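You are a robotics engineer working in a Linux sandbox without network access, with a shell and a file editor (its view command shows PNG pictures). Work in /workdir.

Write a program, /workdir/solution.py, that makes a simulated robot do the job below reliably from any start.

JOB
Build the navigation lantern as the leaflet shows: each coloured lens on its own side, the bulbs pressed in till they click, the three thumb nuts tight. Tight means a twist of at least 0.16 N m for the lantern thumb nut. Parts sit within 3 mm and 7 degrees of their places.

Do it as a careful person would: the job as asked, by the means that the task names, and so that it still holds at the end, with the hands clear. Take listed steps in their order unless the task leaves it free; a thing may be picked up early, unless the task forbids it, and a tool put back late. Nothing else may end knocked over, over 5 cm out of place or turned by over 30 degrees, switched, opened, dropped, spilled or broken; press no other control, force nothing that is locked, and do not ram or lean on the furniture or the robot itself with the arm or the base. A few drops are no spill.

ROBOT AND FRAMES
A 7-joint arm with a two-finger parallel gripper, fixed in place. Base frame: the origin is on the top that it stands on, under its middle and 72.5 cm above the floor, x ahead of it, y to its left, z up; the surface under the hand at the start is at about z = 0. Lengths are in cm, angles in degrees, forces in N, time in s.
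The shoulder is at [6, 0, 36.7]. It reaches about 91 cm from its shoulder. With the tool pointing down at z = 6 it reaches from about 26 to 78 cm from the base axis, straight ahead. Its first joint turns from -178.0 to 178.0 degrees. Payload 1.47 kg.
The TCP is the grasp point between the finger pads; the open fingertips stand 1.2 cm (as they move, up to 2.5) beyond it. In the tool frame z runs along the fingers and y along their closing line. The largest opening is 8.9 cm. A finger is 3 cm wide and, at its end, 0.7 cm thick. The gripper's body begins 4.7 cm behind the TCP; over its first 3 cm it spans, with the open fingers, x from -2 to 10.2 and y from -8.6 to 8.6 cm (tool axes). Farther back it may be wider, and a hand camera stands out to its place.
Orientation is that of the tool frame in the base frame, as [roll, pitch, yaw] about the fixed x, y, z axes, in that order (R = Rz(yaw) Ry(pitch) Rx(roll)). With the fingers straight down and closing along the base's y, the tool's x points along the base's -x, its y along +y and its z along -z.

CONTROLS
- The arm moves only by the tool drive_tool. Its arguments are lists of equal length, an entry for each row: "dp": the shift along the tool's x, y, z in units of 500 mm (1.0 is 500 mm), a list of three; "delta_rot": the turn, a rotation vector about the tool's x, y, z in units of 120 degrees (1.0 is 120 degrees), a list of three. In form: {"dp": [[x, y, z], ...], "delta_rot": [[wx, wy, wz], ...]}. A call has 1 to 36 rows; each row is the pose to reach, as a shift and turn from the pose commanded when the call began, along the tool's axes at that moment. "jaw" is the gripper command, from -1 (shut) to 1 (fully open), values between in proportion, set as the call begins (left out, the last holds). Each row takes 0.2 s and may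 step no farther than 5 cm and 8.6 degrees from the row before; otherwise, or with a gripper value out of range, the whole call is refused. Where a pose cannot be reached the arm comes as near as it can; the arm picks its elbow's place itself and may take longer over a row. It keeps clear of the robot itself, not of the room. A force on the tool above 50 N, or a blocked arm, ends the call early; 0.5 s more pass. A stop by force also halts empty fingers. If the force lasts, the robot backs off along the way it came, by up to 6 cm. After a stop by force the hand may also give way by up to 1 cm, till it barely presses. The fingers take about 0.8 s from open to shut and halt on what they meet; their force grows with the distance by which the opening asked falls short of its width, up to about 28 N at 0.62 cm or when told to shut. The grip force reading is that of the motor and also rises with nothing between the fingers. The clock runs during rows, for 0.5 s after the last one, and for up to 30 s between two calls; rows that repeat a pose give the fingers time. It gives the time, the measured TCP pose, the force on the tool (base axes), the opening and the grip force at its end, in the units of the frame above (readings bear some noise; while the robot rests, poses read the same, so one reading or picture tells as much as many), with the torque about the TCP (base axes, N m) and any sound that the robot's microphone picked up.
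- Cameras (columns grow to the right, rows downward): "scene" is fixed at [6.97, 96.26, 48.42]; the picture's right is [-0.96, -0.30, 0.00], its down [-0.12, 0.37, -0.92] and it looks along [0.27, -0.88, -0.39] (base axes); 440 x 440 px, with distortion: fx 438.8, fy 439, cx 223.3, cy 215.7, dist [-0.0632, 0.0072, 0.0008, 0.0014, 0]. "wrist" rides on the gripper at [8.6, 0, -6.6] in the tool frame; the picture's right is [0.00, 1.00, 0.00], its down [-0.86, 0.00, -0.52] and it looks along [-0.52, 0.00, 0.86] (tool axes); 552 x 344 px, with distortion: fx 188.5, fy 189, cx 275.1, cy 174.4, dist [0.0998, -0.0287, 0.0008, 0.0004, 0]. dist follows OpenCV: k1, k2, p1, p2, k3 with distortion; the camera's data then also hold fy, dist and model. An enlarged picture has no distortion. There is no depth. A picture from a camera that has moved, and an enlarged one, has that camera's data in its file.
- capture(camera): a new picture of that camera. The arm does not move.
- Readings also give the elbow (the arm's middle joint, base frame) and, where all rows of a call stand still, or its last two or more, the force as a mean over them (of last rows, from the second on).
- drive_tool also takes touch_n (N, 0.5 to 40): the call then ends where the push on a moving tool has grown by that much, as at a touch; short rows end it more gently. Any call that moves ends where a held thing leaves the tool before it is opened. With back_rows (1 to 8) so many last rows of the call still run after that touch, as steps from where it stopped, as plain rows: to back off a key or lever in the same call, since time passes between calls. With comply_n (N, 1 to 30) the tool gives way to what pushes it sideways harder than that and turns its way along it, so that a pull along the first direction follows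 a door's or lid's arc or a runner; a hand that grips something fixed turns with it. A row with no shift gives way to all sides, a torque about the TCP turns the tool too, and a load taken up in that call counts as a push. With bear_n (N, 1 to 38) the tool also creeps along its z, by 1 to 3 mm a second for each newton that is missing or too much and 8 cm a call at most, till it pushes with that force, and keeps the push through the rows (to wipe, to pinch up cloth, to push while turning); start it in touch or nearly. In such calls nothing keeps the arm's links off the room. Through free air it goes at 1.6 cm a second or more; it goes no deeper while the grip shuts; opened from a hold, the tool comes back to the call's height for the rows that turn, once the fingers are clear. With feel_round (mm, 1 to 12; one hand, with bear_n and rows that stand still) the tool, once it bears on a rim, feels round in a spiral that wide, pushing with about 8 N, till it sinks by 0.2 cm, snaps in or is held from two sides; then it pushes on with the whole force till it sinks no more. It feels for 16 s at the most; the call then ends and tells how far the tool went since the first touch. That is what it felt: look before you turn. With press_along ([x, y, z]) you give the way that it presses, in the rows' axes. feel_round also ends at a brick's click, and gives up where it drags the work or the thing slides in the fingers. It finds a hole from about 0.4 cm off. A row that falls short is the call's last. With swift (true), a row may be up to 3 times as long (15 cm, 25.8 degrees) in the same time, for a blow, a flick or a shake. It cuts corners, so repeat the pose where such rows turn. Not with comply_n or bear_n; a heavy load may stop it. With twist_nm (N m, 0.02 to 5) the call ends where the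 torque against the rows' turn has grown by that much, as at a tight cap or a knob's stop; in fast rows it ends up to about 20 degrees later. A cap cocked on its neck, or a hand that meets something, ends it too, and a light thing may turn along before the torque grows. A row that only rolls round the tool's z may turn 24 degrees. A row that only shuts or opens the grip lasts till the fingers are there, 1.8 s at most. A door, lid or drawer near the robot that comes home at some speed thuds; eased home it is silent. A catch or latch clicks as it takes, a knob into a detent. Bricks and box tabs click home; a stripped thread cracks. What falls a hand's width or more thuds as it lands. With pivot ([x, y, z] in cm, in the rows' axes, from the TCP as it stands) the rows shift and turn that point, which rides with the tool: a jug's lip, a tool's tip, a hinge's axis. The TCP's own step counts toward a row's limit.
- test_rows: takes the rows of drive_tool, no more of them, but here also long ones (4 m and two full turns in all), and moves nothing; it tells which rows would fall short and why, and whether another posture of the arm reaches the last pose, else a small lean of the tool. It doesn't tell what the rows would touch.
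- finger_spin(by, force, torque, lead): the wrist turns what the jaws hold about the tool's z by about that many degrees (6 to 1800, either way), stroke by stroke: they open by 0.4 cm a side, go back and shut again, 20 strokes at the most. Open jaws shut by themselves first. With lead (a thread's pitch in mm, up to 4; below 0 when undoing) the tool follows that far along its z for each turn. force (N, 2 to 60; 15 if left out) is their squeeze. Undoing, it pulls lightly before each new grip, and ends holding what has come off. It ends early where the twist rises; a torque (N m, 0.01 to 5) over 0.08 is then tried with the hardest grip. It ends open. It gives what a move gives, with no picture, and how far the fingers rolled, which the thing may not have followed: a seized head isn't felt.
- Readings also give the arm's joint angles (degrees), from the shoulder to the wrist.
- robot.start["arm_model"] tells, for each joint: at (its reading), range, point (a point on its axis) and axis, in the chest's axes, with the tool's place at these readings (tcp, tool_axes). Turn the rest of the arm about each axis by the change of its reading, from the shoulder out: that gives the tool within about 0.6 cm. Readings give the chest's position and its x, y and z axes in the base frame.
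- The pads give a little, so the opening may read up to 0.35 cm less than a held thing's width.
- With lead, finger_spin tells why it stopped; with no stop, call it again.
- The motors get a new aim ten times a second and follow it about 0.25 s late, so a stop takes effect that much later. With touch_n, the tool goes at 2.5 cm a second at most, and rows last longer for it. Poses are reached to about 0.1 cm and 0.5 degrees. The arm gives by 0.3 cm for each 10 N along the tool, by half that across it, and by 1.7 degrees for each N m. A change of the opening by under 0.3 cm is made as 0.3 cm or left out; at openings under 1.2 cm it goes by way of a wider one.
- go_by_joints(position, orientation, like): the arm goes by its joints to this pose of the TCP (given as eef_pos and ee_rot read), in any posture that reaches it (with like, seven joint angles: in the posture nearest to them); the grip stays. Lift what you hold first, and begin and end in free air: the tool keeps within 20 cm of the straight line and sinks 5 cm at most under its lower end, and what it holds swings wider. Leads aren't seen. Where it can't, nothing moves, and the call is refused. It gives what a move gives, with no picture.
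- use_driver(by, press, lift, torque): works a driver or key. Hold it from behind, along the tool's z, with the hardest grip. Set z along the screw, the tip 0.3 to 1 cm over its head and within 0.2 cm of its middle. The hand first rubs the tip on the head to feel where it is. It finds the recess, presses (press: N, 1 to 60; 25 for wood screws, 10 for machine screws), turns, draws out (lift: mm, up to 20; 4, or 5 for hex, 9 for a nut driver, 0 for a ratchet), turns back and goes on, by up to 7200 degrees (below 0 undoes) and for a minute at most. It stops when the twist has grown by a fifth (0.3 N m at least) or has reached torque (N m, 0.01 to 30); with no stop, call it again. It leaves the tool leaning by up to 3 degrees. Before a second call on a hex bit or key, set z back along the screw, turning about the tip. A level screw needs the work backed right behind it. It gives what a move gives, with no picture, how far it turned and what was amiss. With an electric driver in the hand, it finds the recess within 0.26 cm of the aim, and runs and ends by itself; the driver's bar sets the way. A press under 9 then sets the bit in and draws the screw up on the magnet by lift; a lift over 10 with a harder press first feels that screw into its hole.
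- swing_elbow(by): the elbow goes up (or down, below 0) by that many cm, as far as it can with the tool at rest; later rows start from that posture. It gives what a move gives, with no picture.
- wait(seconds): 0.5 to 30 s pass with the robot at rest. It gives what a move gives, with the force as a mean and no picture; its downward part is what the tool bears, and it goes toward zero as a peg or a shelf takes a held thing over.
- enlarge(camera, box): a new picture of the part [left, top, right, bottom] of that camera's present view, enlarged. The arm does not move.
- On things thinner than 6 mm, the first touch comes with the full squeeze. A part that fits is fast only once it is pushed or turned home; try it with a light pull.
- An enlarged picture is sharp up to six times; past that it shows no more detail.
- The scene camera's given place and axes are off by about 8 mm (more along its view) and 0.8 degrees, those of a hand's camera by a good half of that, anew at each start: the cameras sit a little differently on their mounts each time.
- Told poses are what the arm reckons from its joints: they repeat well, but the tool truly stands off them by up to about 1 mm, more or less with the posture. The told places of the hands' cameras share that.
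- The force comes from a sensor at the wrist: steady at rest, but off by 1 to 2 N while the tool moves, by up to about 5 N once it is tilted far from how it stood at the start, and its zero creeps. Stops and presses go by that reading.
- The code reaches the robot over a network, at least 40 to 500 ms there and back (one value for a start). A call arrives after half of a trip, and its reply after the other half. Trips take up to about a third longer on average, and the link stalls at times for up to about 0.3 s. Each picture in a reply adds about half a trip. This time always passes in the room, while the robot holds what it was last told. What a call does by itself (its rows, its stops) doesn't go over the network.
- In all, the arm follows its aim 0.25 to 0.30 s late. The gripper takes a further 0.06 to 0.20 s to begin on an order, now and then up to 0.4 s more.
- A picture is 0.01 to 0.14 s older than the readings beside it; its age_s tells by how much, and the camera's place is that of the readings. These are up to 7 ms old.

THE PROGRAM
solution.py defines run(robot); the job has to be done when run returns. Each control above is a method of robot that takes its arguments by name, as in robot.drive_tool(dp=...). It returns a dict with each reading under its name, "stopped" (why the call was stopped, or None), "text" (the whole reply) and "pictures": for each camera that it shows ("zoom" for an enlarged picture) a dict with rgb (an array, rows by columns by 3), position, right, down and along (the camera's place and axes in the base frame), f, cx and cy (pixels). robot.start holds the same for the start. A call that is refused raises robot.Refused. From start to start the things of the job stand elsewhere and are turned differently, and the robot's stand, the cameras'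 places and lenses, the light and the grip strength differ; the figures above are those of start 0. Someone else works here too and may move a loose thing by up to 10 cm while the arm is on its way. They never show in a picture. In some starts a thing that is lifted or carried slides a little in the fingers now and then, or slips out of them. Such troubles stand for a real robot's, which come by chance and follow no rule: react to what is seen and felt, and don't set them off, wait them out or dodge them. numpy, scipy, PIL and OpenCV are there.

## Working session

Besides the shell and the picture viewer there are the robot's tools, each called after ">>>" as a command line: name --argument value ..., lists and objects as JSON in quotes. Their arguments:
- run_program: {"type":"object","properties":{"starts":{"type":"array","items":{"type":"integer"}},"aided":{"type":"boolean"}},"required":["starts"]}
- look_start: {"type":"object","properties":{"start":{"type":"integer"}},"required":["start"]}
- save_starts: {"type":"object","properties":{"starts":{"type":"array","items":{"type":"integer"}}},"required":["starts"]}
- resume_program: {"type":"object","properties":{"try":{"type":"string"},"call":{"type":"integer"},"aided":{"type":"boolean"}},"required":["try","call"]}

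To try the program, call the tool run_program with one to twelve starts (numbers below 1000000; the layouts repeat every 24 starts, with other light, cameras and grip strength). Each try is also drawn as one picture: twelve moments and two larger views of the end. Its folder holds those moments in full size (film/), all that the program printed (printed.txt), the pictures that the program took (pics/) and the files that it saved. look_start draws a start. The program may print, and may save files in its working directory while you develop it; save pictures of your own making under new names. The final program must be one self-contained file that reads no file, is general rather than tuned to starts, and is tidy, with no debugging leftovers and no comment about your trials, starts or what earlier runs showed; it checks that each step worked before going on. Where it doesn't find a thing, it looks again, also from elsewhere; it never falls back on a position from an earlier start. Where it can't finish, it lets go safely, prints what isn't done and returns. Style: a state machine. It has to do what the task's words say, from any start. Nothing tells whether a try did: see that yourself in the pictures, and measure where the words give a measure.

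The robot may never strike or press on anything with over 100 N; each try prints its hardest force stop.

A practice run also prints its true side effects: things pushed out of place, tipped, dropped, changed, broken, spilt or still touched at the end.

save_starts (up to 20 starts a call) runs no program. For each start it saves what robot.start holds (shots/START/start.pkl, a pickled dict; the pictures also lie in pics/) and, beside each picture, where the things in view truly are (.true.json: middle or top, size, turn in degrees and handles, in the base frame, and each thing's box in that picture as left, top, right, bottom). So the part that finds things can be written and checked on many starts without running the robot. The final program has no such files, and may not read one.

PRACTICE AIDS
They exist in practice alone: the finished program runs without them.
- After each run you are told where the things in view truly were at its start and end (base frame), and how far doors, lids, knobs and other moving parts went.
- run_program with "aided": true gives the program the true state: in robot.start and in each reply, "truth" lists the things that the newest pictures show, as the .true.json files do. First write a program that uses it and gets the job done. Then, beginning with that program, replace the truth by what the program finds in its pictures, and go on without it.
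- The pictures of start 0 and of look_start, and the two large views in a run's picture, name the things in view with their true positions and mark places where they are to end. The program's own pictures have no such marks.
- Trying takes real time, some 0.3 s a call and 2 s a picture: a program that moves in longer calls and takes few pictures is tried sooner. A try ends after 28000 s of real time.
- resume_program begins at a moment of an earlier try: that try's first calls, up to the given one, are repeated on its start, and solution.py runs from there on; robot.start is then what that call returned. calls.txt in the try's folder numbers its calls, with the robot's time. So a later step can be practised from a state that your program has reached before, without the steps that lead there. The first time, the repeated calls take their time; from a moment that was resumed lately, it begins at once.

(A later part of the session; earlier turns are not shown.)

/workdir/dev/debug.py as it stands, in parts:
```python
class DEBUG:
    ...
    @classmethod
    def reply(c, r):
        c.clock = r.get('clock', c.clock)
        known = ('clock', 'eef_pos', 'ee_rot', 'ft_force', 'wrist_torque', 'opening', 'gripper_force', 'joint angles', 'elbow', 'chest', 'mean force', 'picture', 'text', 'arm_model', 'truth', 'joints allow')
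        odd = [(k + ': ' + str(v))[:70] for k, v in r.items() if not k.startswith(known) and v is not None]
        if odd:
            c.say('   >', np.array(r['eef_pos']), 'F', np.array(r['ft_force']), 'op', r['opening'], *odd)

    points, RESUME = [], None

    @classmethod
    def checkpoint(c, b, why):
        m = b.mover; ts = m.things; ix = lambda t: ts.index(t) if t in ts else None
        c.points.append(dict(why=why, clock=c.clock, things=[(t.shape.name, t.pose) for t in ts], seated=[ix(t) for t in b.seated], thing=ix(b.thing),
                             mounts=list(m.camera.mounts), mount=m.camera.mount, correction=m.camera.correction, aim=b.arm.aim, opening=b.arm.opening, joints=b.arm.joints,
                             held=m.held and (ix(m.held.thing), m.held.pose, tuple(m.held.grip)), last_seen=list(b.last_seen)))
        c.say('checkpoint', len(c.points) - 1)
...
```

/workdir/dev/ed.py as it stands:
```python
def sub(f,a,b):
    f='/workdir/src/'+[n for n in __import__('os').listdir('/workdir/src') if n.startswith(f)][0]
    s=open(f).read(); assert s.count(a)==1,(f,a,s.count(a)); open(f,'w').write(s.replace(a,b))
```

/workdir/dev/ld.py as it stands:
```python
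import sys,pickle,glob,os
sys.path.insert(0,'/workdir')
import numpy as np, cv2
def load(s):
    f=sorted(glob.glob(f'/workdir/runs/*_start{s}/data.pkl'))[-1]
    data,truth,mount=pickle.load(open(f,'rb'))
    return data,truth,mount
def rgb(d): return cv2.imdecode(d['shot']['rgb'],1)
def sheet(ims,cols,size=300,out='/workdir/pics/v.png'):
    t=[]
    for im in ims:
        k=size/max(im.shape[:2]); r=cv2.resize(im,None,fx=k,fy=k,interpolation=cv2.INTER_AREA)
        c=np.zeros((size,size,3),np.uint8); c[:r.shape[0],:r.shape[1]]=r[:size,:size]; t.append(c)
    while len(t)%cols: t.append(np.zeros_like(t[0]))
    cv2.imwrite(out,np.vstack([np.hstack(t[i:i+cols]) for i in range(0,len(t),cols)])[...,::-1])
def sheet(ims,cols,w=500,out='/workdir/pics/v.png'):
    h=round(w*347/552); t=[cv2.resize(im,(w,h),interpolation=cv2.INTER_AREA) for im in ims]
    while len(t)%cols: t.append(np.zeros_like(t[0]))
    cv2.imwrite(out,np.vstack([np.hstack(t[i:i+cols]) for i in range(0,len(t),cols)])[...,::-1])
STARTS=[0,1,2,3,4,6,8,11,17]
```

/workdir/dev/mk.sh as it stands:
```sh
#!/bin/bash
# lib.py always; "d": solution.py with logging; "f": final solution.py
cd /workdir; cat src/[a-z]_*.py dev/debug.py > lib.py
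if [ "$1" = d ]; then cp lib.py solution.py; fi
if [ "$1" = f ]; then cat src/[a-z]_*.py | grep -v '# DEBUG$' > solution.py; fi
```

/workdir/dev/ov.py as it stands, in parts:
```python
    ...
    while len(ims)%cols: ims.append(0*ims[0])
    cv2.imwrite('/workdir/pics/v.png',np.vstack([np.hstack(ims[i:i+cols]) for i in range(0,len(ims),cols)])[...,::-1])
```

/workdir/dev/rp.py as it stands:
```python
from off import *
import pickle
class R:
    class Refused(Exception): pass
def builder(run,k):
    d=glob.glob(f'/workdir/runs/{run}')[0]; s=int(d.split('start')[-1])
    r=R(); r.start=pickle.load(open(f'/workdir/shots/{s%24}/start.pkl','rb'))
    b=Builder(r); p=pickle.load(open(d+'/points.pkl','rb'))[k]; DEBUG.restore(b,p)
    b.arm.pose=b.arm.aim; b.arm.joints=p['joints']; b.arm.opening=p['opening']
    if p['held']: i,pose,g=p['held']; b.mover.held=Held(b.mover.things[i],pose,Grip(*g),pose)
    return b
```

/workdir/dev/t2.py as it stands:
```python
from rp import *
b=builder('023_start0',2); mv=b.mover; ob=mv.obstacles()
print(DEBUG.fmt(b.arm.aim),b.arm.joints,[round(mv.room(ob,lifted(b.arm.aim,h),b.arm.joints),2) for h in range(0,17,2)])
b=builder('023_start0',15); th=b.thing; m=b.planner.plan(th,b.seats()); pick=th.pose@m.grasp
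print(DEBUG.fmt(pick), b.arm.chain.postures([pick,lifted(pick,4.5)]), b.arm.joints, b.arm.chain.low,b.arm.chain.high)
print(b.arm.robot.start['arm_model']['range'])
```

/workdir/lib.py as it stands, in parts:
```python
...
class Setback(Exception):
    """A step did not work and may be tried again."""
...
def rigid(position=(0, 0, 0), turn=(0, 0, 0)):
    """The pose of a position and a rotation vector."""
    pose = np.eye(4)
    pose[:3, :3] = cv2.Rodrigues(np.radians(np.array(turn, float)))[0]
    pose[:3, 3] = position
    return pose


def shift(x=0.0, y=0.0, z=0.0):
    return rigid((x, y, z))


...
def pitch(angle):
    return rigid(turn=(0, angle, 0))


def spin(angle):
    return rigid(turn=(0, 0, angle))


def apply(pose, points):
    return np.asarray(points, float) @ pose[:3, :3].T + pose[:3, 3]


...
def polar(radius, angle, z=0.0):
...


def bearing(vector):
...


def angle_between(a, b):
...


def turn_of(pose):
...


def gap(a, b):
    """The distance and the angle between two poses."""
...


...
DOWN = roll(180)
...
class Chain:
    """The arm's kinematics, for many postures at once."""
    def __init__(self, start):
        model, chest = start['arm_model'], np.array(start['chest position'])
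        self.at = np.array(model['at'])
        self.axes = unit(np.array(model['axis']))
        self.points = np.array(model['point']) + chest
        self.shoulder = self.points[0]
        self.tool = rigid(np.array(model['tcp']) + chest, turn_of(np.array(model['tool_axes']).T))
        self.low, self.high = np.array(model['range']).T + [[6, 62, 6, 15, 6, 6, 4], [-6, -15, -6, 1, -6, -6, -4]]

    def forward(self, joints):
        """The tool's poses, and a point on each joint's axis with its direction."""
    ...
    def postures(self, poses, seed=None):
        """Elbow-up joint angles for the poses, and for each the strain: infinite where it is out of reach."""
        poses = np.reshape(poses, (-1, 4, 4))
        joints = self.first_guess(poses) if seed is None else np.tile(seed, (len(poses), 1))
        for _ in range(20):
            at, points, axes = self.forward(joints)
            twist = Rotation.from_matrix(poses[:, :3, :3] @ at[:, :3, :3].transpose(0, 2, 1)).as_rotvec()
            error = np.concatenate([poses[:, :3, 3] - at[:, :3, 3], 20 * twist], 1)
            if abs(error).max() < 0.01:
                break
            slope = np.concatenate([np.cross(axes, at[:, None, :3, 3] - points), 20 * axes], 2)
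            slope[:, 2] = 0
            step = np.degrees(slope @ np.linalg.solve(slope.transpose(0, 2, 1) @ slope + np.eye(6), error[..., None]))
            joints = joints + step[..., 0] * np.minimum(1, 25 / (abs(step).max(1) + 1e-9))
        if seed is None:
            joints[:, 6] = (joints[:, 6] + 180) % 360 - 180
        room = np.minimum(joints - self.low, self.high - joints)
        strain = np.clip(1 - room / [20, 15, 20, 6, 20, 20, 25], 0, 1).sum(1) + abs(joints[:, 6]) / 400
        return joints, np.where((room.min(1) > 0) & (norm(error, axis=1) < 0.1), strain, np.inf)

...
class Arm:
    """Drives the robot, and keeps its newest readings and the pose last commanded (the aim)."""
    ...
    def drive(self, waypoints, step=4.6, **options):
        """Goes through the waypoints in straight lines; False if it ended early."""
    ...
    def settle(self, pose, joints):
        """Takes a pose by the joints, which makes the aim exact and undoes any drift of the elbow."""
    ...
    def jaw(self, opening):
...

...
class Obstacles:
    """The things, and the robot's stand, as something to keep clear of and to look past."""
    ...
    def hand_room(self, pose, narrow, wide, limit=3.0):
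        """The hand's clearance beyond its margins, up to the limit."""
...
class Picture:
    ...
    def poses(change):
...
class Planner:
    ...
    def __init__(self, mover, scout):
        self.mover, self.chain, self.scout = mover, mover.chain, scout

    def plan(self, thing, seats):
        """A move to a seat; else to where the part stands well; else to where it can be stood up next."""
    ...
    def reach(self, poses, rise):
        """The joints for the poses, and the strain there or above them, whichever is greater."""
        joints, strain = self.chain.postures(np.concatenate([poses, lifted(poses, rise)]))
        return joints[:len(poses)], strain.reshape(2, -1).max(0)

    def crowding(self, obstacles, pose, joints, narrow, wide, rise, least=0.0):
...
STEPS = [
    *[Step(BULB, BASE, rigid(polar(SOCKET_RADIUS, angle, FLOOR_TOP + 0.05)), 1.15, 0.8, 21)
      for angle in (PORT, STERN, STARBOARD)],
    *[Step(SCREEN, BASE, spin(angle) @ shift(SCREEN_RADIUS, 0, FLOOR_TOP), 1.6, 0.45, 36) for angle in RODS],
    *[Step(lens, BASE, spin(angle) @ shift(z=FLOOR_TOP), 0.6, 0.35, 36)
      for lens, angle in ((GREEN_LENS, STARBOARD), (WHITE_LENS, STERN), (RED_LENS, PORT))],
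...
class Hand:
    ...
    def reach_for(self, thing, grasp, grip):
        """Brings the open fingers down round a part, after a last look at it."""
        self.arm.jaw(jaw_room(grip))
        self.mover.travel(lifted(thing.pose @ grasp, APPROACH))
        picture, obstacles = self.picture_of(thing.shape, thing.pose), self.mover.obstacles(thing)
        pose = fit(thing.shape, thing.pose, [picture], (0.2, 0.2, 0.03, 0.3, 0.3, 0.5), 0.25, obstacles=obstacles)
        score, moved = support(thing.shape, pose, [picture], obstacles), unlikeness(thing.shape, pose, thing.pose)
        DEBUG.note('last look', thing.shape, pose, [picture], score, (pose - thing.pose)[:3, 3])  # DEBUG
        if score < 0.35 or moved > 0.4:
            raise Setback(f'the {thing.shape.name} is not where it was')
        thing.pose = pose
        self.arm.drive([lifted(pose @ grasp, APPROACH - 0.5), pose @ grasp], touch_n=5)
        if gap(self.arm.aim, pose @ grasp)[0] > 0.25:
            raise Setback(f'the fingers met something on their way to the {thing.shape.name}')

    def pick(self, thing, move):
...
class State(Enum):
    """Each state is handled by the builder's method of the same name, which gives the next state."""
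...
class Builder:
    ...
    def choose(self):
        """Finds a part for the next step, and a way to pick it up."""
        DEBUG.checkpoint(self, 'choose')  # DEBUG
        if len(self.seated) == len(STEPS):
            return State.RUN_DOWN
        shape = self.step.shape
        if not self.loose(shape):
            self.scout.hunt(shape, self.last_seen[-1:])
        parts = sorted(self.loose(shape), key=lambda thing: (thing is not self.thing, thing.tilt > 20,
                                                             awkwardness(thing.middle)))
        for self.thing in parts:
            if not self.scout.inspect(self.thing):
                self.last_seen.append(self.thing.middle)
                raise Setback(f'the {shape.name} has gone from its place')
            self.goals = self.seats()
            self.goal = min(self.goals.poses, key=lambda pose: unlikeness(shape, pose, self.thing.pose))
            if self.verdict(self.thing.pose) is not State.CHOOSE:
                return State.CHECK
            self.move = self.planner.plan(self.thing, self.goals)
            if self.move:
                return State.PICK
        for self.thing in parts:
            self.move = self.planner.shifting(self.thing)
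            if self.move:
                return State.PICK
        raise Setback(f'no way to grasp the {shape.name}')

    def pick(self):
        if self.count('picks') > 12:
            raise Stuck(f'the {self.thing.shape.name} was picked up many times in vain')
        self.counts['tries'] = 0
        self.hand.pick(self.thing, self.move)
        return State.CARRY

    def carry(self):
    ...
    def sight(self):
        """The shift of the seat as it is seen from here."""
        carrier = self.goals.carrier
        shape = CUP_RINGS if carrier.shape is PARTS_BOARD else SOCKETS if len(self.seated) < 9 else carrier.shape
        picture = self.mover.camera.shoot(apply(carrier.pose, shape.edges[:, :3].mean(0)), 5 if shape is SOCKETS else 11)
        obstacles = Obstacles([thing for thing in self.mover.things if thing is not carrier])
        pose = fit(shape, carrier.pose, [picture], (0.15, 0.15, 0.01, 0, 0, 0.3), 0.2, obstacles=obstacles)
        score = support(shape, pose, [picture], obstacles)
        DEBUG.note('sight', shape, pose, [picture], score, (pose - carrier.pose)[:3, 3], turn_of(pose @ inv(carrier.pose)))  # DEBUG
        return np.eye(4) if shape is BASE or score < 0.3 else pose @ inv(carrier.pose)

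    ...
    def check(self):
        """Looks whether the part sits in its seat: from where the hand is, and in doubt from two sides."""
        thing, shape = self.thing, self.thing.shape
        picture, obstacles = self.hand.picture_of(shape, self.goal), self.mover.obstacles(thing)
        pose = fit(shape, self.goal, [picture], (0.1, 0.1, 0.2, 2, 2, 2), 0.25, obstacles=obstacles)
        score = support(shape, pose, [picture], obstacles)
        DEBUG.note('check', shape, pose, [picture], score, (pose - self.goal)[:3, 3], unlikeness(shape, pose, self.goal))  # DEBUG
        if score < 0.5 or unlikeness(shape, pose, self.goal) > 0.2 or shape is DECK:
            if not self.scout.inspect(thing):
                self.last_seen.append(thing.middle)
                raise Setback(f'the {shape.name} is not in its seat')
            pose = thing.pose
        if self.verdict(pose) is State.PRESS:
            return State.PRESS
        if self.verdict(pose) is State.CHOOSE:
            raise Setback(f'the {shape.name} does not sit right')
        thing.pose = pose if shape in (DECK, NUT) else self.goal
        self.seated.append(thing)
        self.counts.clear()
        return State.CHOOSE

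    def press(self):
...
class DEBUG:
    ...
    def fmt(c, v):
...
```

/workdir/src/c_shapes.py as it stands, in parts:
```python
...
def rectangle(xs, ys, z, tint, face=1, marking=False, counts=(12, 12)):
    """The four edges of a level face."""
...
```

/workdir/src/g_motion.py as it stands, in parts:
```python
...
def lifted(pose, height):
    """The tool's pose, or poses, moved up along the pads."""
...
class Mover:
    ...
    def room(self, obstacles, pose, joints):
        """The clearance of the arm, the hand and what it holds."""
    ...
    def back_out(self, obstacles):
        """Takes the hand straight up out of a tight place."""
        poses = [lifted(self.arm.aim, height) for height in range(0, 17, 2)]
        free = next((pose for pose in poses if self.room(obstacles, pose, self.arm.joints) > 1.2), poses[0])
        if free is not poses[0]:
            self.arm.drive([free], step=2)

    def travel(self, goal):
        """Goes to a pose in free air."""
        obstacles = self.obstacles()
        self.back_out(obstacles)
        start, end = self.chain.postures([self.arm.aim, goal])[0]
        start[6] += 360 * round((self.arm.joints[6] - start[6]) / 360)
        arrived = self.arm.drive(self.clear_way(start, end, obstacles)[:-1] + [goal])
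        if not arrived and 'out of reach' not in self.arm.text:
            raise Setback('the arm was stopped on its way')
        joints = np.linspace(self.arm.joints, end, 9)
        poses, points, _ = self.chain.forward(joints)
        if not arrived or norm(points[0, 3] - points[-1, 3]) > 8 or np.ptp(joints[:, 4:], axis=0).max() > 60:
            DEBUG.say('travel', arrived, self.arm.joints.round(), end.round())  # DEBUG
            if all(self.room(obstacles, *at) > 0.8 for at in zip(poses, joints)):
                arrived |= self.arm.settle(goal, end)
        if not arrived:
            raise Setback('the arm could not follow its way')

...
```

```bash
cd /workdir/dev && cat > e1.py <<'EOF'
from ed import sub
sub('b_',"[-6, -15, -6, 1, -6, -6, -4]]","[-6, -15, -6, -1, -6, -6, -4]]")
sub('b_',"strain = np.clip(1 - room / [20, 15, 20, 6, 20, 20, 25], 0, 1).sum(1) + abs(joints[:, 6]) / 400",
 "strain = np.clip(1 - room / [20, 15, 20, 6, 20, 20, 25], 0, 1) @ [1, 1, 1, 2, 1, 1, 1] + abs(joints[:, 6]) / 400")
sub('g_',"""        poses = [lifted(self.arm.aim, height) for height in range(0, 17, 2)]
        free = next((pose for pose in poses if self.room(obstacles, pose, self.arm.joints) > 1.2), poses[0])
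        if free is not poses[0]:
            self.arm.drive([free], step=2)
""","""        poses = [lifted(self.arm.aim, height) for height in range(0, 17, 2)]
        rooms = np.array([self.room(obstacles, pose, self.arm.joints) for pose in poses])
        free = np.argmax(rooms >= min(rooms.max() - 0.2, 2.5))
        if free:
            self.arm.drive([poses[free]], step=2)
""")
sub('g_',"""        self.back_out(obstacles)
        start, end""","""        if gap(self.arm.aim, goal)[0] > 3:
            self.back_out(obstacles)
        start, end""")
sub('i_',"""        self.mover, self.chain, self.scout = mover, mover.chain, scout
""","""        self.mover, self.chain, self.scout = mover, mover.chain, scout
        self.shunned = []
""")
sub('i_',"""        \"\"\"The joints for the poses, and the strain there or above them, whichever is greater.\"\"\"
        joints, strain = self.chain.postures(np.concatenate([poses, lifted(poses, rise)]))
        return joints[:len(poses)], strain.reshape(2, -1).max(0)
""","""        \"\"\"The joints for the poses, and the strain there or above them; more of it near poses that have failed.\"\"\"
        joints, strain = self.chain.postures(np.concatenate([poses, lifted(poses, rise)]))
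        strain = strain.reshape(2, -1).max(0)
        for failed in self.shunned:
            turns = angle_between(poses[:, :3, :3].transpose(0, 2, 1), failed[:3, :3].T).max(1)
            strain += 2 * (norm(poses[:, :3, 3] - failed[:3, 3], axis=1) < 2.5) * np.clip(1 - turns / 25, 0, 1)
        return joints[:len(poses)], strain
""")
sub('l_',"""        self.hand.pick(self.thing, self.move)
        return State.CARRY
""","""        self.planner.shunned.append(self.thing.pose @ self.move.grasp)
        self.hand.pick(self.thing, self.move)
        self.planner.shunned.pop()
        return State.CARRY
""")
sub('l_',"""        self.counts.clear()
""","""        self.counts.clear()
        self.planner.shunned.clear()
""")
sub('l_',"score < 0.3 else pose","score < 0.45 else pose")
sub('k_',"""            raise Setback(f'the fingers met something on their way to the {thing.shape.name}')""","""            raise Setback(f'the fingers did not get down to the {thing.shape.name}')""")
sub('l_',"""        if len(self.seated) == len(STEPS):
""","""        if len(self.seated) == len(STEPS) and DEBUG.EARLY: return State.DONE  # DEBUG
        if len(self.seated) == len(STEPS):
""")
EOF
python e1.py && sed -i 's/    points, RESUME = \[\], None/    points, RESUME, EARLY = [], None, True/; s/(k + .: . + str(v))\[:70\]/(k + ": " + str(v))[:(140 if "reach" in k else 60)]/' debug.py && ./mk.sh d && OMP_NUM_THREADS=1 python t2.py && OMP_NUM_THREADS=1 python pl.py 0 8 | grep -E 'start|screen|NO'
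```

```text
(34.00 9.10 12.14|h-1.6 t179.8) [ 39.3  -5.  -22.6 164.4  -5.4  20.4  23.4] [np.float64(1.6), np.float64(1.65), np.float64(1.75), np.float64(1.97), 3.0, 3.0, 3.0, 3.0, 3.0]
(20.36 -11.14 6.01|h-90.0 t160.0) (array([[-43.21 ,   5.501,   0.   , 170.236,  39.176,  23.153,   8.182],
       [-47.791, -10.631,   0.   , 173.101,  23.509,  34.993,  20.847]]), array([0.02 , 0.052])) [-46.  -16.7  10.  180.5  27.3  24.8  27.9] [-169.  -54. -169.   12. -169.  -89. -171.] [169. 103. 169. 180. 169. 172. 171.]
[[-175.0, 175.0], [-116.0, 118.0], [-175.0, 175.0], [-3.0, 181.0], [-175.0, 175.0], [-95.0, 178.0], [-175.0, 175.0]]
start 0 base (32.89 6.29 0.02|h-1.9 t0.0)
  light screen (20.46 -26.68 1.01|h90.1 t0.0) | seat 0>0 0.9s
  light screen (20.44 -18.68 1.01|h90.1 t0.0) | seat 10>10 0.8s
  light screen (20.43 -10.68 1.01|h90.1 t0.0) | park 20>20 1.7s | seat 10>10 1.1s
start 8 base (46.43 4.41 -0.46|h134.4 t0.0)
  light screen (17.09 -11.97 0.83|h45.4 t0.0) ROUGH NO PLAN 1.4s
  light screen (22.71 -6.28 0.83|h45.4 t0.0) | park 20>20 2.3s | park 20>20 1.6s | park 20>20 2.4s | park 20>20 1.6s
  light screen (28.33 -0.59 0.83|h45.4 t0.0) | seat 10>10 0.9s
```

>>> look_start --start 8

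```text
clock: 0.0
eef_pos: [45.54, 8.29, 31.13]
ee_rot: [179.9, 0.0, -180.0]
ft_force: [0.0, 0.0, 0.0]
wrist_torque: [0.0, 0.0, 0.0]
opening: 8.88
gripper_force: 0.1
joint angles: [90.0, -36.4, -67.5, 129.6, -35.6, 70.2, -139.2]
elbow: [10.89, -15.8, 61.49]
chest position: [-0.0, 0.0, 36.71]
chest axes: [[1.0, 0.0004, 0.0], [-0.0004, 1.0, 0.0], [0.0, 0.0, 1.0]]
pictures: runs/024_start8/pics/000_scene.png, runs/024_start8/pics/000_wrist.png
```

View /workdir/runs/024_start8/pics/000_scene.png

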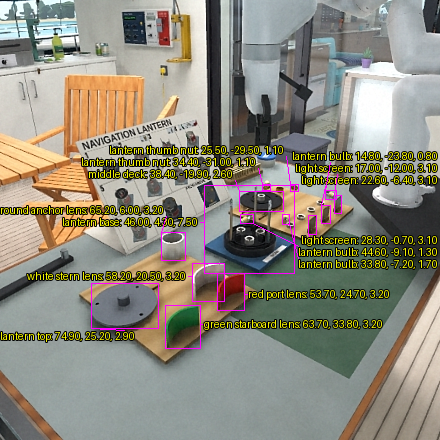

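View /workdir/runs/024_start8/pics/000_wrist.png

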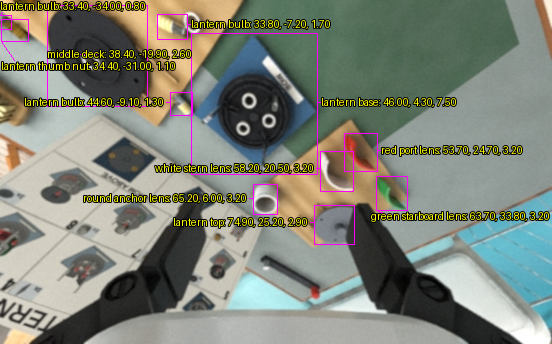

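```bash
cd /workdir && python - <<'EOF'
import json,glob,numpy as np
for s in range(24):
    T={}
    for f in glob.glob(f'shots/{s}/pics/*.true.json'):
        d=json.load(open(f))
        d=d if isinstance(d,list) else d.get('things',d)
        for t in d:
            T[t['name']+str(np.round(t.get('middle',t.get('top')),0))]=t
    out=[]
    for t in T.values():
        p=np.array(t.get('middle',t.get('top'))); r=np.hypot(p[0]-6,p[1])
        if 'screen' in t['name']: out.append('%.0f,%.0f(r%.0f t%s)'%(p[0],p[1],r,t.get('turn')))
    print(s,' '.join(out))
EOF
```

```text
AttributeError: 'NoneType' object has no attribute 'rint'

The above exception was the direct cause of the following exception:

Traceback (most recent call last):
  File "<stdin>", line 8, in <module>
TypeError: loop of ufunc does not support argument 0 of type NoneType which has no callable rint method
```

```bash
cd /workdir && head -c 700 shots/8/pics/000_scene.true.json; echo; python - <<'EOF'
import json,glob,numpy as np
for s in range(24):
    T={}
    for f in glob.glob(f'shots/{s}/pics/*.true.json'):
        d=json.load(open(f))
        d=d if isinstance(d,list) else d.get('things',d)
        for t in d:
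            p=[v for k,v in t.items() if k.startswith(('middle','top'))][0]
            T[t['name']+str(np.round(p,0))]=(t,np.array(p))
    out=[]
    for t,p in T.values():
        r=np.hypot(p[0]-6,p[1])
        if r<24 or r>70: out.append('%s %.0f,%.0f(r%.0f)'%(t['name'].split()[-1],p[0],p[1],r))
    print(s,len(T),' '.join(out))
EOF
```

```text
{"time_s": 0.0, "things": [{"name": "lantern base", "centre": [46.0, 4.3, 7.5], "size": [16.0, 17.0, 15.0], "yaw": -135.0, "tilt": 0, "foot_top_z": [0.0, 15.0], "box": [204, 185, 294, 273]}, {"name": "red port lens", "centre": [53.7, 24.7, 3.2], "size": [8.2, 2.1, 4.5], "yaw": -138.0, "tilt": 0, "foot_top_z": [0.9, 5.4], "box": [217, 273, 244, 310]}, {"name": "light screen", "centre": [28.3, -0.7, 3.1], "size": [3.7, 0.3, 4.3], "yaw": -135.0, "tilt": 0, "foot_top_z": [0.9, 5.2], "box": [308, 215, 316, 234]}, {"name": "white stern lens", "centre": [58.2, 20.5, 3.2], "size": [9.6, 2.9, 4.5], "yaw": -138.0, "tilt": 0, "foot_top_z": [0.9, 5.4], "box": [192, 263, 224, 301]}, {"name": "light screeTraceback (most recent call last):
  File "<stdin>", line 8, in <module>
IndexError: list index out of range
```

```bash
cd /workdir && python - <<'EOF'
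import json,glob,numpy as np
for s in range(24):
    T={}
    for f in glob.glob(f'shots/{s}/pics/*.true.json'):
        for t in json.load(open(f))['things']:
            p=t['centre']
            T[t['name']+str(np.round(p,0))]=(t,np.array(p))
    out=[]
    for t,p in T.values():
        r=np.hypot(p[0]-6,p[1])
        if r<23 or r>72: out.append('%s %.0f,%.0f(r%.0f)'%(t['name'].split()[-1],p[0],p[1],r))
    print(s,len(T),' '.join(out))
EOF
```

```text
0 16 screen 20,-10(r18)
1 16 lens 19,-7(r15) lens 23,3(r18) lens 19,7(r14) bulb 43,-65(r75)
2 16 screen 20,-10(r18)
3 16 screen 20,-10(r18)
4 16 screen 20,-10(r18) bulb 26,-10(r23) bulb 24,-6(r19)
5 16 lens 20,-12(r19) lens 20,2(r15) bulb 32,-69(r73) nut 37,-66(r74)
6 16 screen 12,-20(r21) screen 4,-20(r21) top 74,-30(r74)
7 16 lens 20,-6(r15) lens 18,7(r14)
8 16 screen 28,-1(r22) screen 23,-6(r18) screen 17,-12(r16) top 75,25(r73)
9 16 screen 20,-0(r15) screen 20,-8(r17) screen 20,-16(r22)
10 16 lens 20,-17(r22) lens 26,-12(r23) lens 20,-4(r15) bulb 33,-70(r75) bulb 36,-67(r74) bulb 30,-76(r79)
11 16 lens 20,-16(r21) lens 21,-2(r15) bulb 56,-65(r82) bulb 29,-69(r73)
12 16 lens 20,-7(r16) lens 27,-6(r22) lens 20,6(r16) nut 46,-63(r74)
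13 16 lens 20,3(r14) lens 20,17(r22)
14 16 lens 20,-8(r16) lens 25,8(r21) lens 20,6(r15) bulb 32,-68(r73)
15 16 lens 19,15(r19)
16 16 lens 19,6(r15) lens 18,17(r21)
17 16 lens 19,76(r77) screen 20,14(r20) top 31,78(r82)
18 16 lens 20,-17(r22) lens 20,-4(r15) bulb 36,-66(r72) bulb 31,-69(r74) nut 43,-70(r79)
19 16 screen 12,-20(r21) screen 4,-20(r21) top 73,-42(r79)
20 16 lens 16,-12(r15) lens 16,2(r10) lens 22,-12(r19) bulb 24,-72(r74)
21 16 lens 19,7(r14)
22 16 lens 20,-12(r19) lens 20,2(r15)
23 16 lens 19,-14(r19) lens 20,-0(r14) bulb 31,-74(r78) nut 40,-67(r75)
```

```bash
cd /workdir && cat > dev/map1.py <<'EOF'


def run(robot):
    import pickle
    arm = Arm(robot); ch = arm.chain
    home = shift(40, 0, 30) @ spin(0) @ DOWN
    j, st = ch.postures([home, home @ spin(180)])
    k = int(np.argmin(st)); home = [home, home @ spin(180)][k]
    arm.settle(home, j[k]); print(arm.joints, arm.pose.round(2))
    arm.jaw(1.4)
    rng = np.random.default_rng(0); out = []; ch.high[3] = 190
    ob = Obstacles([])
    while len(out) < 500:
        p = np.array([6, 0, 0]) + polar(rng.uniform(9, 23), rng.uniform(-100, 100), rng.uniform(2.5, 9))
        a = rng.uniform(0, 360)
        pose = rigid(p) @ spin(a) @ DOWN @ pitch(rng.uniform(-55, 55))
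        j, st = ch.postures(pose)
        if not np.isfinite(st[0]) or abs(j[0, 6]) > 140 or ob.hand_room(pose, 1.4, 1.4) < -0.5:
            continue
        up = ch.forward(j)[0][0]
        mid = rigid(polar(8, bearing(p - [6, 0, 0]), 14)) @ pose
        steps = [inv(arm.aim) @ q for q in (rigid(polar(18, bearing(p - [6, 0, 0]), 22)) @ pose, mid, rigid(polar(1, bearing(p - [6, 0, 0]), 4)) @ pose, pose)]
        try:
            r = robot.test_rows(dp=[list(s[:3, 3] / 50) for s in steps], delta_rot=[list(turn_of(s) / 120) for s in steps])
        except robot.Refused as e:
            r = {'text': 'REFUSED ' + str(e)}
        out.append((pose, j[0], r['text']))
    pickle.dump(out, open('map.pkl', 'wb'))
    print({k: str(v)[:200] for k, v in r.items()})
EOF
cat lib.py dev/map1.py > solution.py
```

```text
(no output)
```

>>> run_program --starts '[20]'

```text
start 20: the program ran to its end; ended at 96 s after 502 calls; force stops 0; side effects: none; picture: runs/025_start20/film.png
truly, at the start (base frame, cm): lantern base middle [25.4, -28.3, 7.5], turned -94.0 degrees; red port lens middle [15.5, -12.0, 3.2], turned -90.0 degrees; light screen middle [15.5, -45.5, 3.1], turned -90.0 degrees; white stern lens middle [32.8, -6.6, 3.2], turned -164.0 degrees; light screen middle [15.5, -53.5, 3.1], turned -90.0 degrees; green starboard lens middle [15.5, 1.5, 3.2], turned -90.0 degrees; light screen middle [15.5, -61.5, 3.1], turned -90.0 degrees; middle deck middle [31.0, -46.6, 2.6], turned 83.0 degrees; round anchor lens middle [21.6, -11.5, 3.2], turned -31.0 degrees; lantern top middle [31.6, 6.3, 2.9], turned 178.0 degrees; lantern bulb middle [21.5, -44.5, 2.7], turned -90.0 degrees; lantern bulb middle [45.7, -56.7, 0.8], turned 50.0 degrees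; lantern bulb middle [33.0, -57.2, 1.7], turned -2.0 degrees; lantern bulb middle [23.9, -71.5, 0.8], turned 3.0 degrees; lantern thumb nut middle [35.8, -63.8, 1.7], turned -175.0 degrees; lantern thumb nut middle [31.2, -61.8, 1.7], turned -3.0 degrees
truly, at the end (base frame, cm): lantern base middle [25.4, -28.3, 7.5], turned -94.0 degrees; red port lens middle [15.5, -12.0, 3.2], turned -90.0 degrees; light screen middle [15.5, -45.5, 3.1], turned -90.0 degrees; white stern lens middle [32.8, -6.6, 3.2], turned -164.0 degrees; light screen middle [15.5, -53.5, 3.1], turned -90.0 degrees; green starboard lens middle [15.5, 1.5, 3.2], turned -90.0 degrees; light screen middle [15.5, -61.5, 3.1], turned -90.0 degrees; middle deck middle [31.0, -46.6, 2.6], turned 83.0 degrees; round anchor lens middle [21.6, -11.5, 3.2], turned -31.0 degrees; lantern top middle [31.6, 6.3, 2.9], turned 178.0 degrees; lantern bulb middle [21.5, -44.5, 2.7], turned -90.0 degrees; lantern bulb middle [45.7, -56.7, 0.8], turned 50.0 degrees; lantern bulb middle [33.0, -57.2, 1.7], turned -2.0 degrees; lantern bulb middle [23.9, -71.5, 0.8], turned 3.0 degrees; lantern thumb nut middle [35.8, -63.8, 1.7], turned -175.0 degrees; lantern thumb nut middle [31.2, -61.8, 1.7], turned -3.0 degrees
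[ -0.6 -23.8   0.6 144.7   0.2  59.   -0.2] [[ 1.000e+00 -0.000e+00  0.000e+00  4.001e+01]
 [ 0.000e+00 -1.000e+00 -0.000e+00 -1.000e-02]
 [ 0.000e+00  0.000e+00 -1.000e+00  3.002e+01]
 [ 0.000e+00  0.000e+00  0.000e+00  1.000e+00]]
{'stopped': 'None', 'text': 'every row is in reach', 'every row is in reach': '', 'pictures': '{}'}
```

```bash
cd /workdir/dev && cat > map2.py <<'EOF'
from off import *
import pickle,re,collections
out=pickle.load(open(glob.glob('/workdir/runs/025*/map.pkl')[0],'rb'))
print(collections.Counter(re.sub(r'[-\d.]+','#',t)[:260] for _,_,t in out).most_common(8))
st=pickle.load(open('/workdir/shots/20/start.pkl','rb')); ch=Chain(st); ob=Obstacles([])
rows=[]
for pose,j,t in out:
    pts=ch.forward(j[None])[1][0]; w=pts[5]
    rows.append([t.startswith('every'), 'body' in t, j[3],j[1],j[5],norm(w[:2]-[6,0]),w[0],w[1],w[2],ob.hand_room(pose,1.4,1.4,8)])
R=np.array(rows,float)
import matplotlib; 
EOF
python map2.py 2>&1 | cut -c1-1800
```

```text
[('every row is in reach', 309), ("would fall short: row #, # (row #: the arm would meet the robot's body; short by # cm and # degrees; no clear posture reaches the last pose from here)", 79), ("would fall short: row #, # (row #: the arm would meet the robot's body; short by # cm and # degrees; another posture of the arm reaches the last pose)", 26), ("would fall short: row # (row #: the arm would meet the robot's body; short by # cm and # degrees; no clear posture reaches the last pose from here; it does with the tool turned by [#, #, #] degrees about the base axes)", 24), ("would fall short: row #, # (row #: the arm would meet the robot's body; short by # cm and # degrees; no clear posture reaches the last pose from here; it does with the tool turned by [#, #, #] degrees about the base axes)", 15), ("would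 fall short: row # (row #: the arm would meet the robot's body; short by # cm and # degrees; another posture of the arm reaches the last pose)", 11), ("would fall short: row # (row #: the arm would meet the robot's body; short by # cm and # degrees; no clear posture reaches the last pose from here)", 9), ('would fall short: row #, #, #, # (row #: joint #, # at its end (# is at the shoulder); short by # cm and # degrees; another posture of the arm reaches the last pose)', 6)]
Traceback (most recent call last):
  File "/workdir/dev/map2.py", line 11, in <module>
    import matplotlib;
    ^^^^^^^^^^^^^^^^^
ModuleNotFoundError: No module named 'matplotlib'
```

View /workdir/runs/025_start20/film.png

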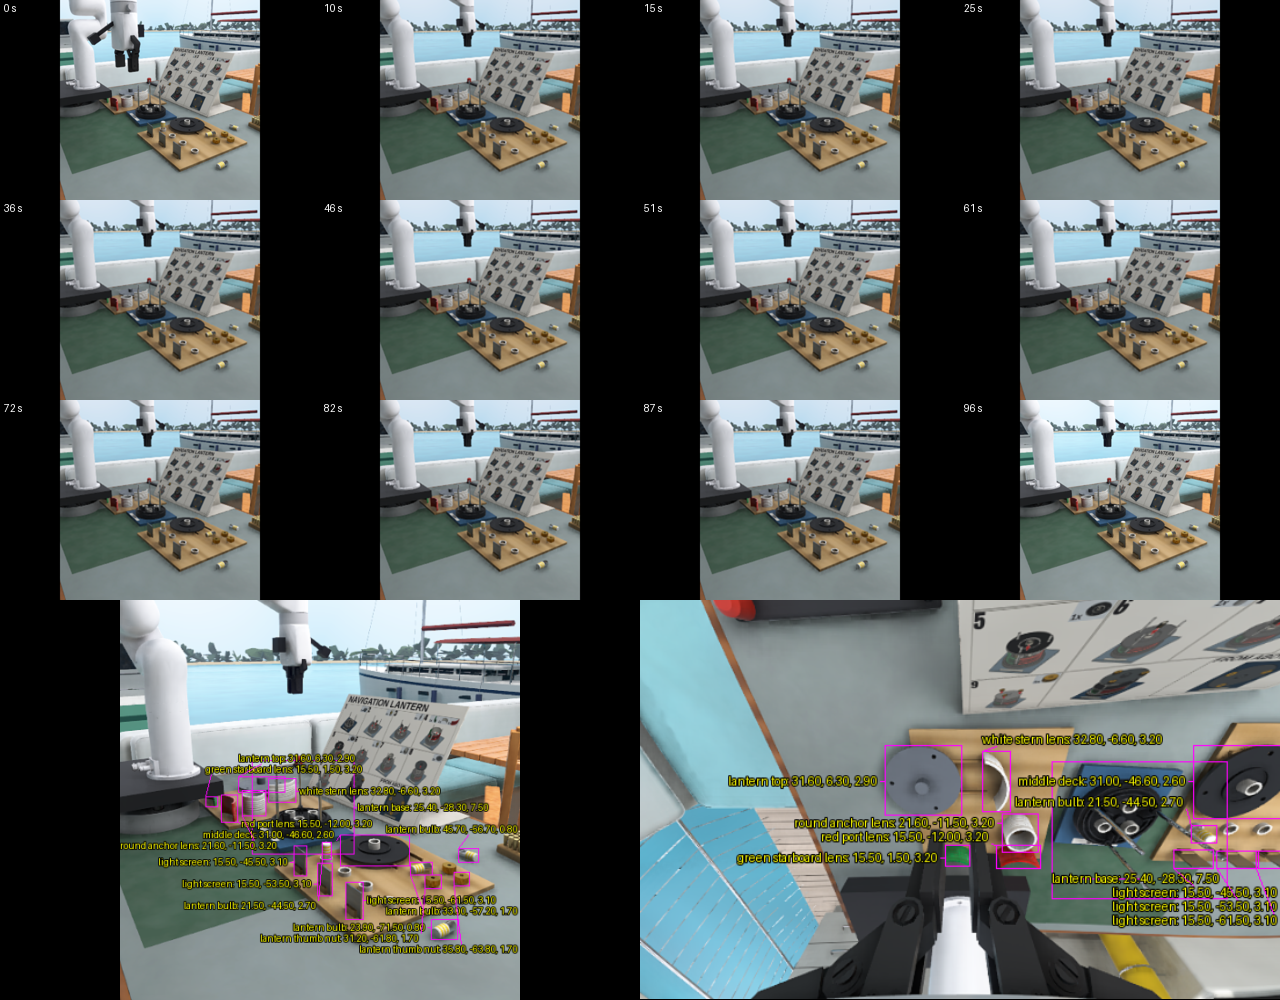

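```bash
cd /workdir/dev && cat > map2.py <<'EOF'
from off import *
import pickle,re,collections
out=pickle.load(open(glob.glob('/workdir/runs/025*/map.pkl')[0],'rb'))
st=pickle.load(open('/workdir/shots/20/start.pkl','rb')); ch=Chain(st); ob=Obstacles([])
rows=[]
for pose,j,t in out:
    if not (t.startswith('every') or 'body' in t): continue
    pts=ch.forward(j[None])[1][0]; w=pts[5]
    # distances of points on the tool axis from the shoulder's vertical
    ax=[norm(apply(pose,[0,0,-d])[:2]-[6,0]) for d in (8,14,20)]
    cam=apply(pose,[9,0,-8])
    rows.append([t.startswith('every'), 'another' in t, j[3],j[1],j[5],norm(w[:2]-[6,0]),w[2],ob.hand_room(pose,1.4,1.4,8),*ax,norm(cam[:2]-[6,0]),pose[2,3],bearing(w-[6,0,0])])
R=np.array(rows,float); names='ok another j4 j2 j6 wr wz room a8 a14 a20 cam z az'.split()
im=np.full((640,1280,3),255,np.uint8)
for n,(a,b) in enumerate([('j4','room'),('wr','room'),('wr','wz'),('wr','a14'),('j4','j2'),('a14','room'),('wr','az'),('cam','room')]):
    x,y=R[:,names.index(a)],R[:,names.index(b)]; ox,oy=n%4*320,n//4*320
    for r,u,v in zip(R,x,y):
        cv2.circle(im,(int(ox+15+290*(u-x.min())/np.ptp(x)),int(oy+300-270*(v-y.min())/np.ptp(y))),2,(0,160,0) if r[0] else (255,100,0) if r[1] else (0,0,255),-1)
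    cv2.putText(im,f'x {a} {x.min():.1f}..{x.max():.1f}  y {b} {y.min():.1f}..{y.max():.1f}',(ox+5,oy+18),0,0.45,(0,0,0),1,cv2.LINE_AA); cv2.rectangle(im,(ox,oy),(ox+319,oy+319),(0,0,0))
cv2.imwrite('/workdir/pics/v.png',im)
EOF
python map2.py
```

```text
(no output)
```

View /workdir/pics/v.png

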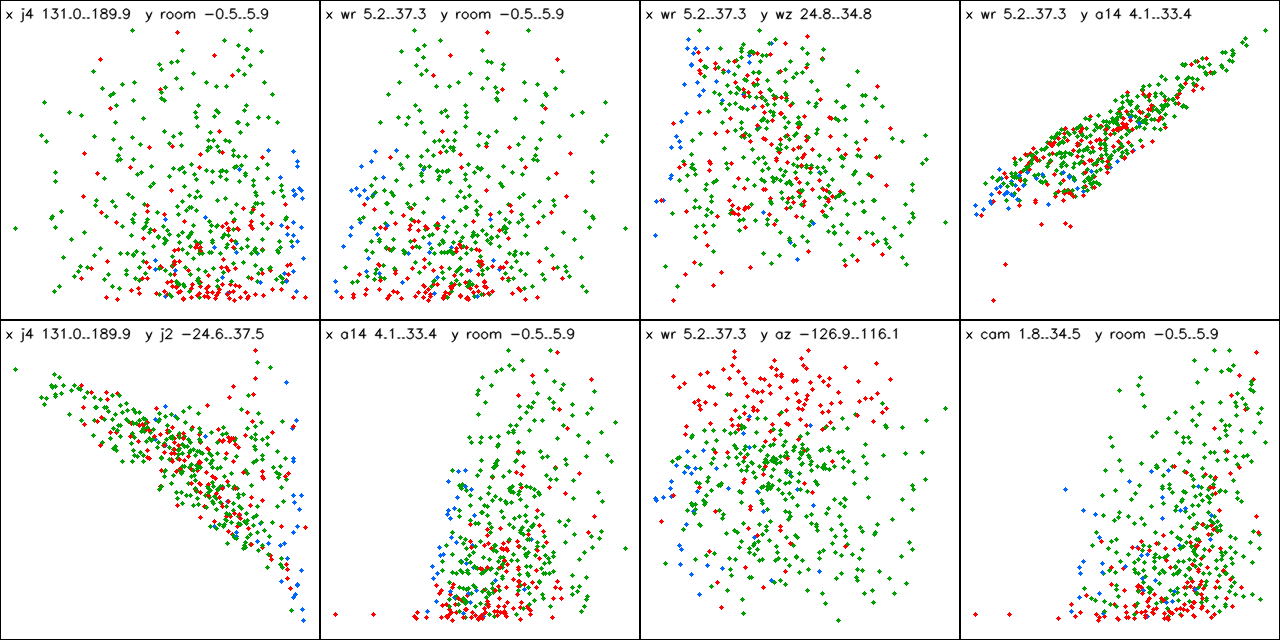

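```bash
cd /workdir/dev && cat > map3.py <<'EOF'
from off import *
import pickle,re,collections
out=pickle.load(open(glob.glob('/workdir/runs/025*/map.pkl')[0],'rb'))
im=np.full((640,1280,3),255,np.uint8); ob=Obstacles([])
for n,own in enumerate([(0,0,0),(0,0,-8),(0,0,-16),(9,0,-8)]):
    P=lambda p:(int(n*320+100+p[0]*7),int(320-p[1]*7))
    cv2.rectangle(im,P((-8,12.7)),P((13.2,-12.7)),(0,0,0)); cv2.circle(im,P((6,0)),45,(0,0,0))
    for pose,j,t in out:
        if not (t.startswith('every') or 'body' in t): continue
        cv2.circle(im,P(apply(pose,own)),2,(0,160,0) if t.startswith('every') else (255,100,0) if 'another' in t else (0,0,255),-1)
cv2.imwrite('/workdir/pics/v.png',im)
for pose,j,t in out:
    if 'body' in t and 'another' not in t and ob.hand_room(pose,1.4,1.4,8)>3: print(DEBUG.fmt(pose),j.round(),re.sub("the arm would meet the robot's body|would fall short: |no clear posture reaches the last pose from here",'',t)[:110])
EOF
python map3.py
```

```text
(15.01 19.80 8.06|h38.5 t157.0) [ 60.   6.   0. 161.  14.  36.   8.] row 3, 4 (row 3: ; short by 0.6 cm and 0.0 degrees; )
(5.77 19.96 6.13|h88.5 t152.7) [ 90.  12.   0. 158.   1.  36.   0.] row 3, 4 (row 3: ; short by 3.1 cm and 0.0 degrees; )
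(9.97 22.50 6.13|h177.7 t146.2) [ 99.  12.   0. 163. -71.  35.  -9.] row 3, 4 (row 3: ; short by 0.8 cm and 0.0 degrees; )
(15.21 19.11 8.56|h80.9 t174.1) [ 64.  -5.   0. 175.  -6.  15. -11.] row 4 (row 4: ; short by 3.7 cm and 0.0 degrees; )
(10.34 19.80 6.30|h63.3 t170.0) [ 78.   4.   0. 173.  11.  14.   4.] row 3, 4 (row 3: ; short by 3.2 cm and 0.0 degrees; )
(2.82 22.02 8.31|h29.2 t133.4) [ 72.  18.   0. 150.  37.  55.   9.] row 3, 4 (row 3: ; short by 0.6 cm and 0.0 degrees; )
(11.04 21.47 8.35|h54.1 t171.4) [ 76.  -2.   0. 172.  10.  19.  12.] row 3, 4 (row 3: ; short by 0.6 cm and 0.0 degrees; )
(15.46 20.72 8.36|h101.0 t143.4) [ 77.  16.   0. 148. -18.  51.  -8.] row 4 (row 4: ; short by 3.6 cm and 0.0 degrees; )
(11.38 22.28 8.72|h65.6 t164.6) [ 75.   2.   0. 164.   5.  30.   5.] row 4 (row 4: ; short by 4.1 cm and 0.0 degrees; )
```

View /workdir/pics/v.png

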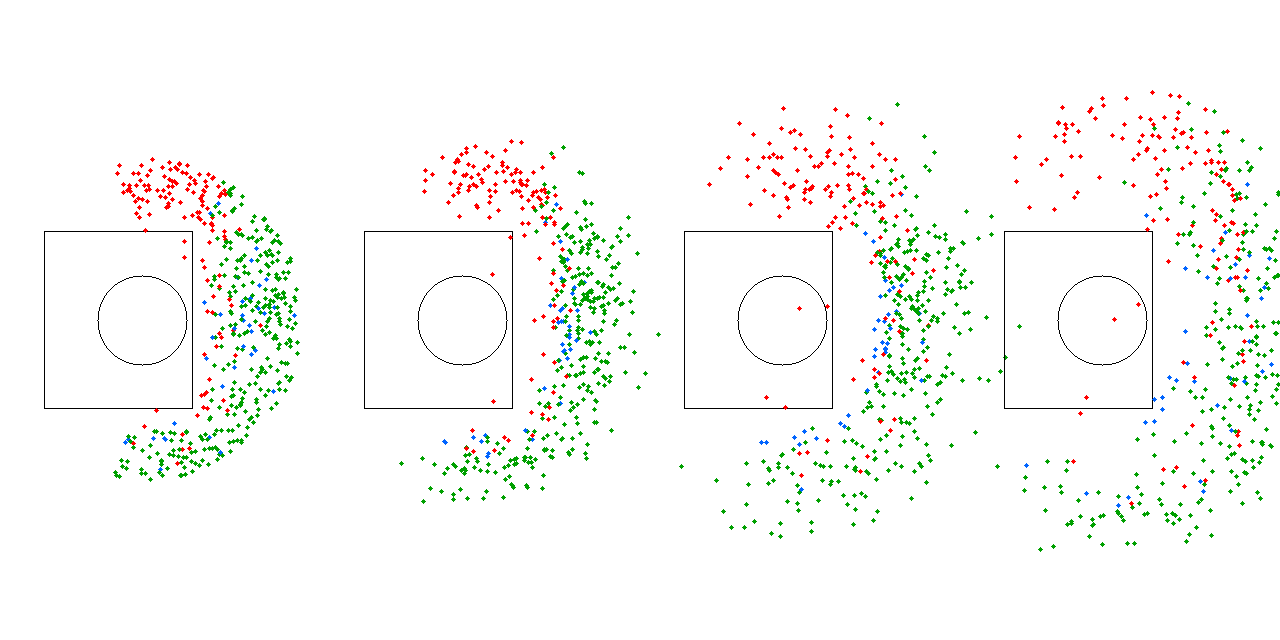

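```bash
cd /workdir && python - <<'EOF'
import cv2,json,numpy as np,pickle
ims=[]
for s in (0,1,5,7,9,13,15,17):
    st=pickle.load(open(f'shots/{s}/start.pkl','rb')); p=st['pictures']['scene']
    R=np.array([p['right'],p['down'],p['along']]); c=R@(np.array([5,5,8])-p['position']); u,v=p['cx']+p['f']*c[0]/c[2],p['cy']+p['f']*c[1]/c[2]
    M=np.float32([[1.6,0,160-1.6*u],[0,1.6,180-1.6*v]]); im=cv2.warpAffine(p['rgb'][...,::-1].copy(),M,(320,320),flags=cv2.INTER_CUBIC)
    cv2.putText(im,f"{s} {np.round(p['position'])}",(3,14),0,0.5,(0,0,255),1); ims.append(im)
cv2.imwrite('pics/v.png',np.vstack([np.hstack(ims[:4]),np.hstack(ims[4:])]))
EOF
```

```text
(no output)
```

View /workdir/pics/v.png

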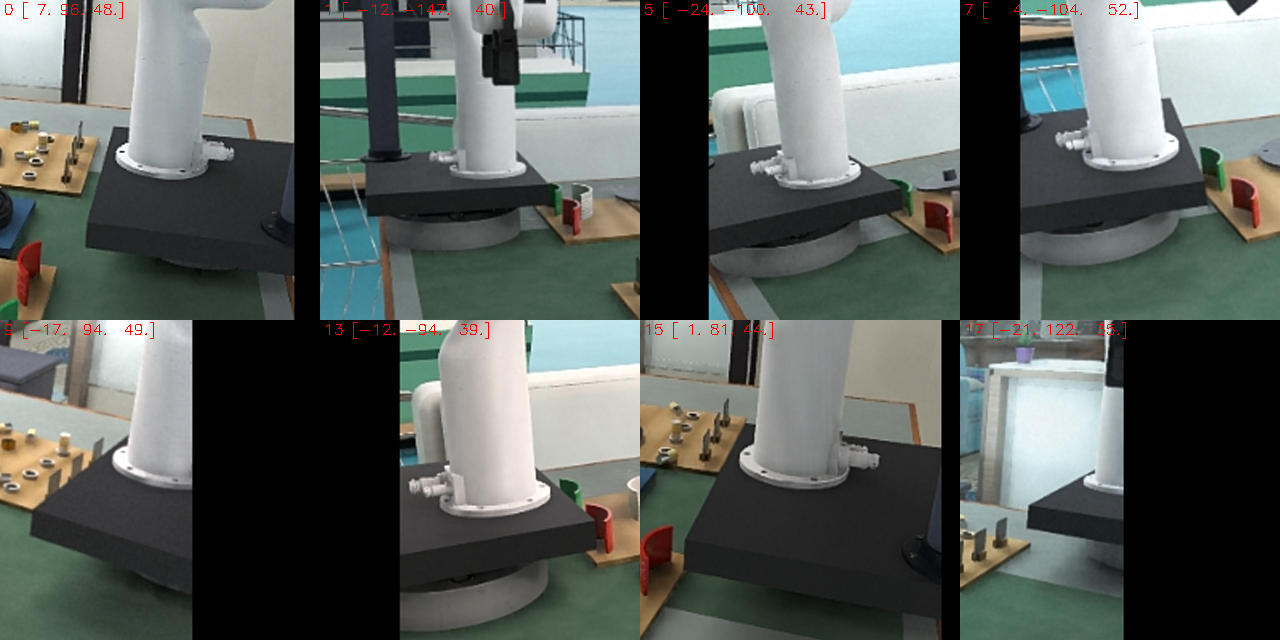

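```bash
cd /workdir && python - <<'EOF'
import cv2,json,numpy as np,pickle
def back(s,px,z):
    st=pickle.load(open(f'shots/{s}/start.pkl','rb')); p=st['pictures']['scene']
    R=np.array([p['right'],p['down'],p['along']]); c=R@(np.array([5,5,8])-p['position']); u,v=p['cx']+p['f']*c[0]/c[2],p['cy']+p['f']*c[1]/c[2]
    q=np.array([[(px[0]-160)/1.6+u,(px[1]-180)/1.6+v]])
    K=np.array([[p['f'],0,p['cx']],[0,p['f'],p['cy']],[0,0,1]]); n=cv2.undistortPoints(q[None],K,np.array(p['dist']))[0,0]
    d=R.T@np.r_[n,1]; e=np.array(p['position']); return (e+d*(z-e[2])/d[2]).round(1)
print(back(0,(89,226),10),back(0,(114,127),10),back(0,(86,247),6))
print(back(15,(687-640,541-320),10),back(9,(33,512-320),10),back(17,(1029-960,505-320),10))
print(back(1,(548-320,184),10),back(1,(368-320,193),10),back(1,(383-320,157),10.5), back(7,(1204-960,178),10),back(7,(1169-960,99),10))
print(back(15,(935-640,555-320),10.5),back(0,(292,228),10.5))
EOF
```

```text
[12.4 24.7 10. ] [12.4 -8.5 10. ] [12.7 22.5  6. ]
[14.  22.2 10. ] [14.1 21.4 10. ] [11.8 24.2 10. ]
[ 13.7 -10.9  10. ] [-13.5  -8.3  10. ] [-10.8  19.1  10.5] [15.5 -3.  10. ] [15.4 35.  10. ]
[-8.4 17.6 10.5] [-9.7 19.5 10.5]
```

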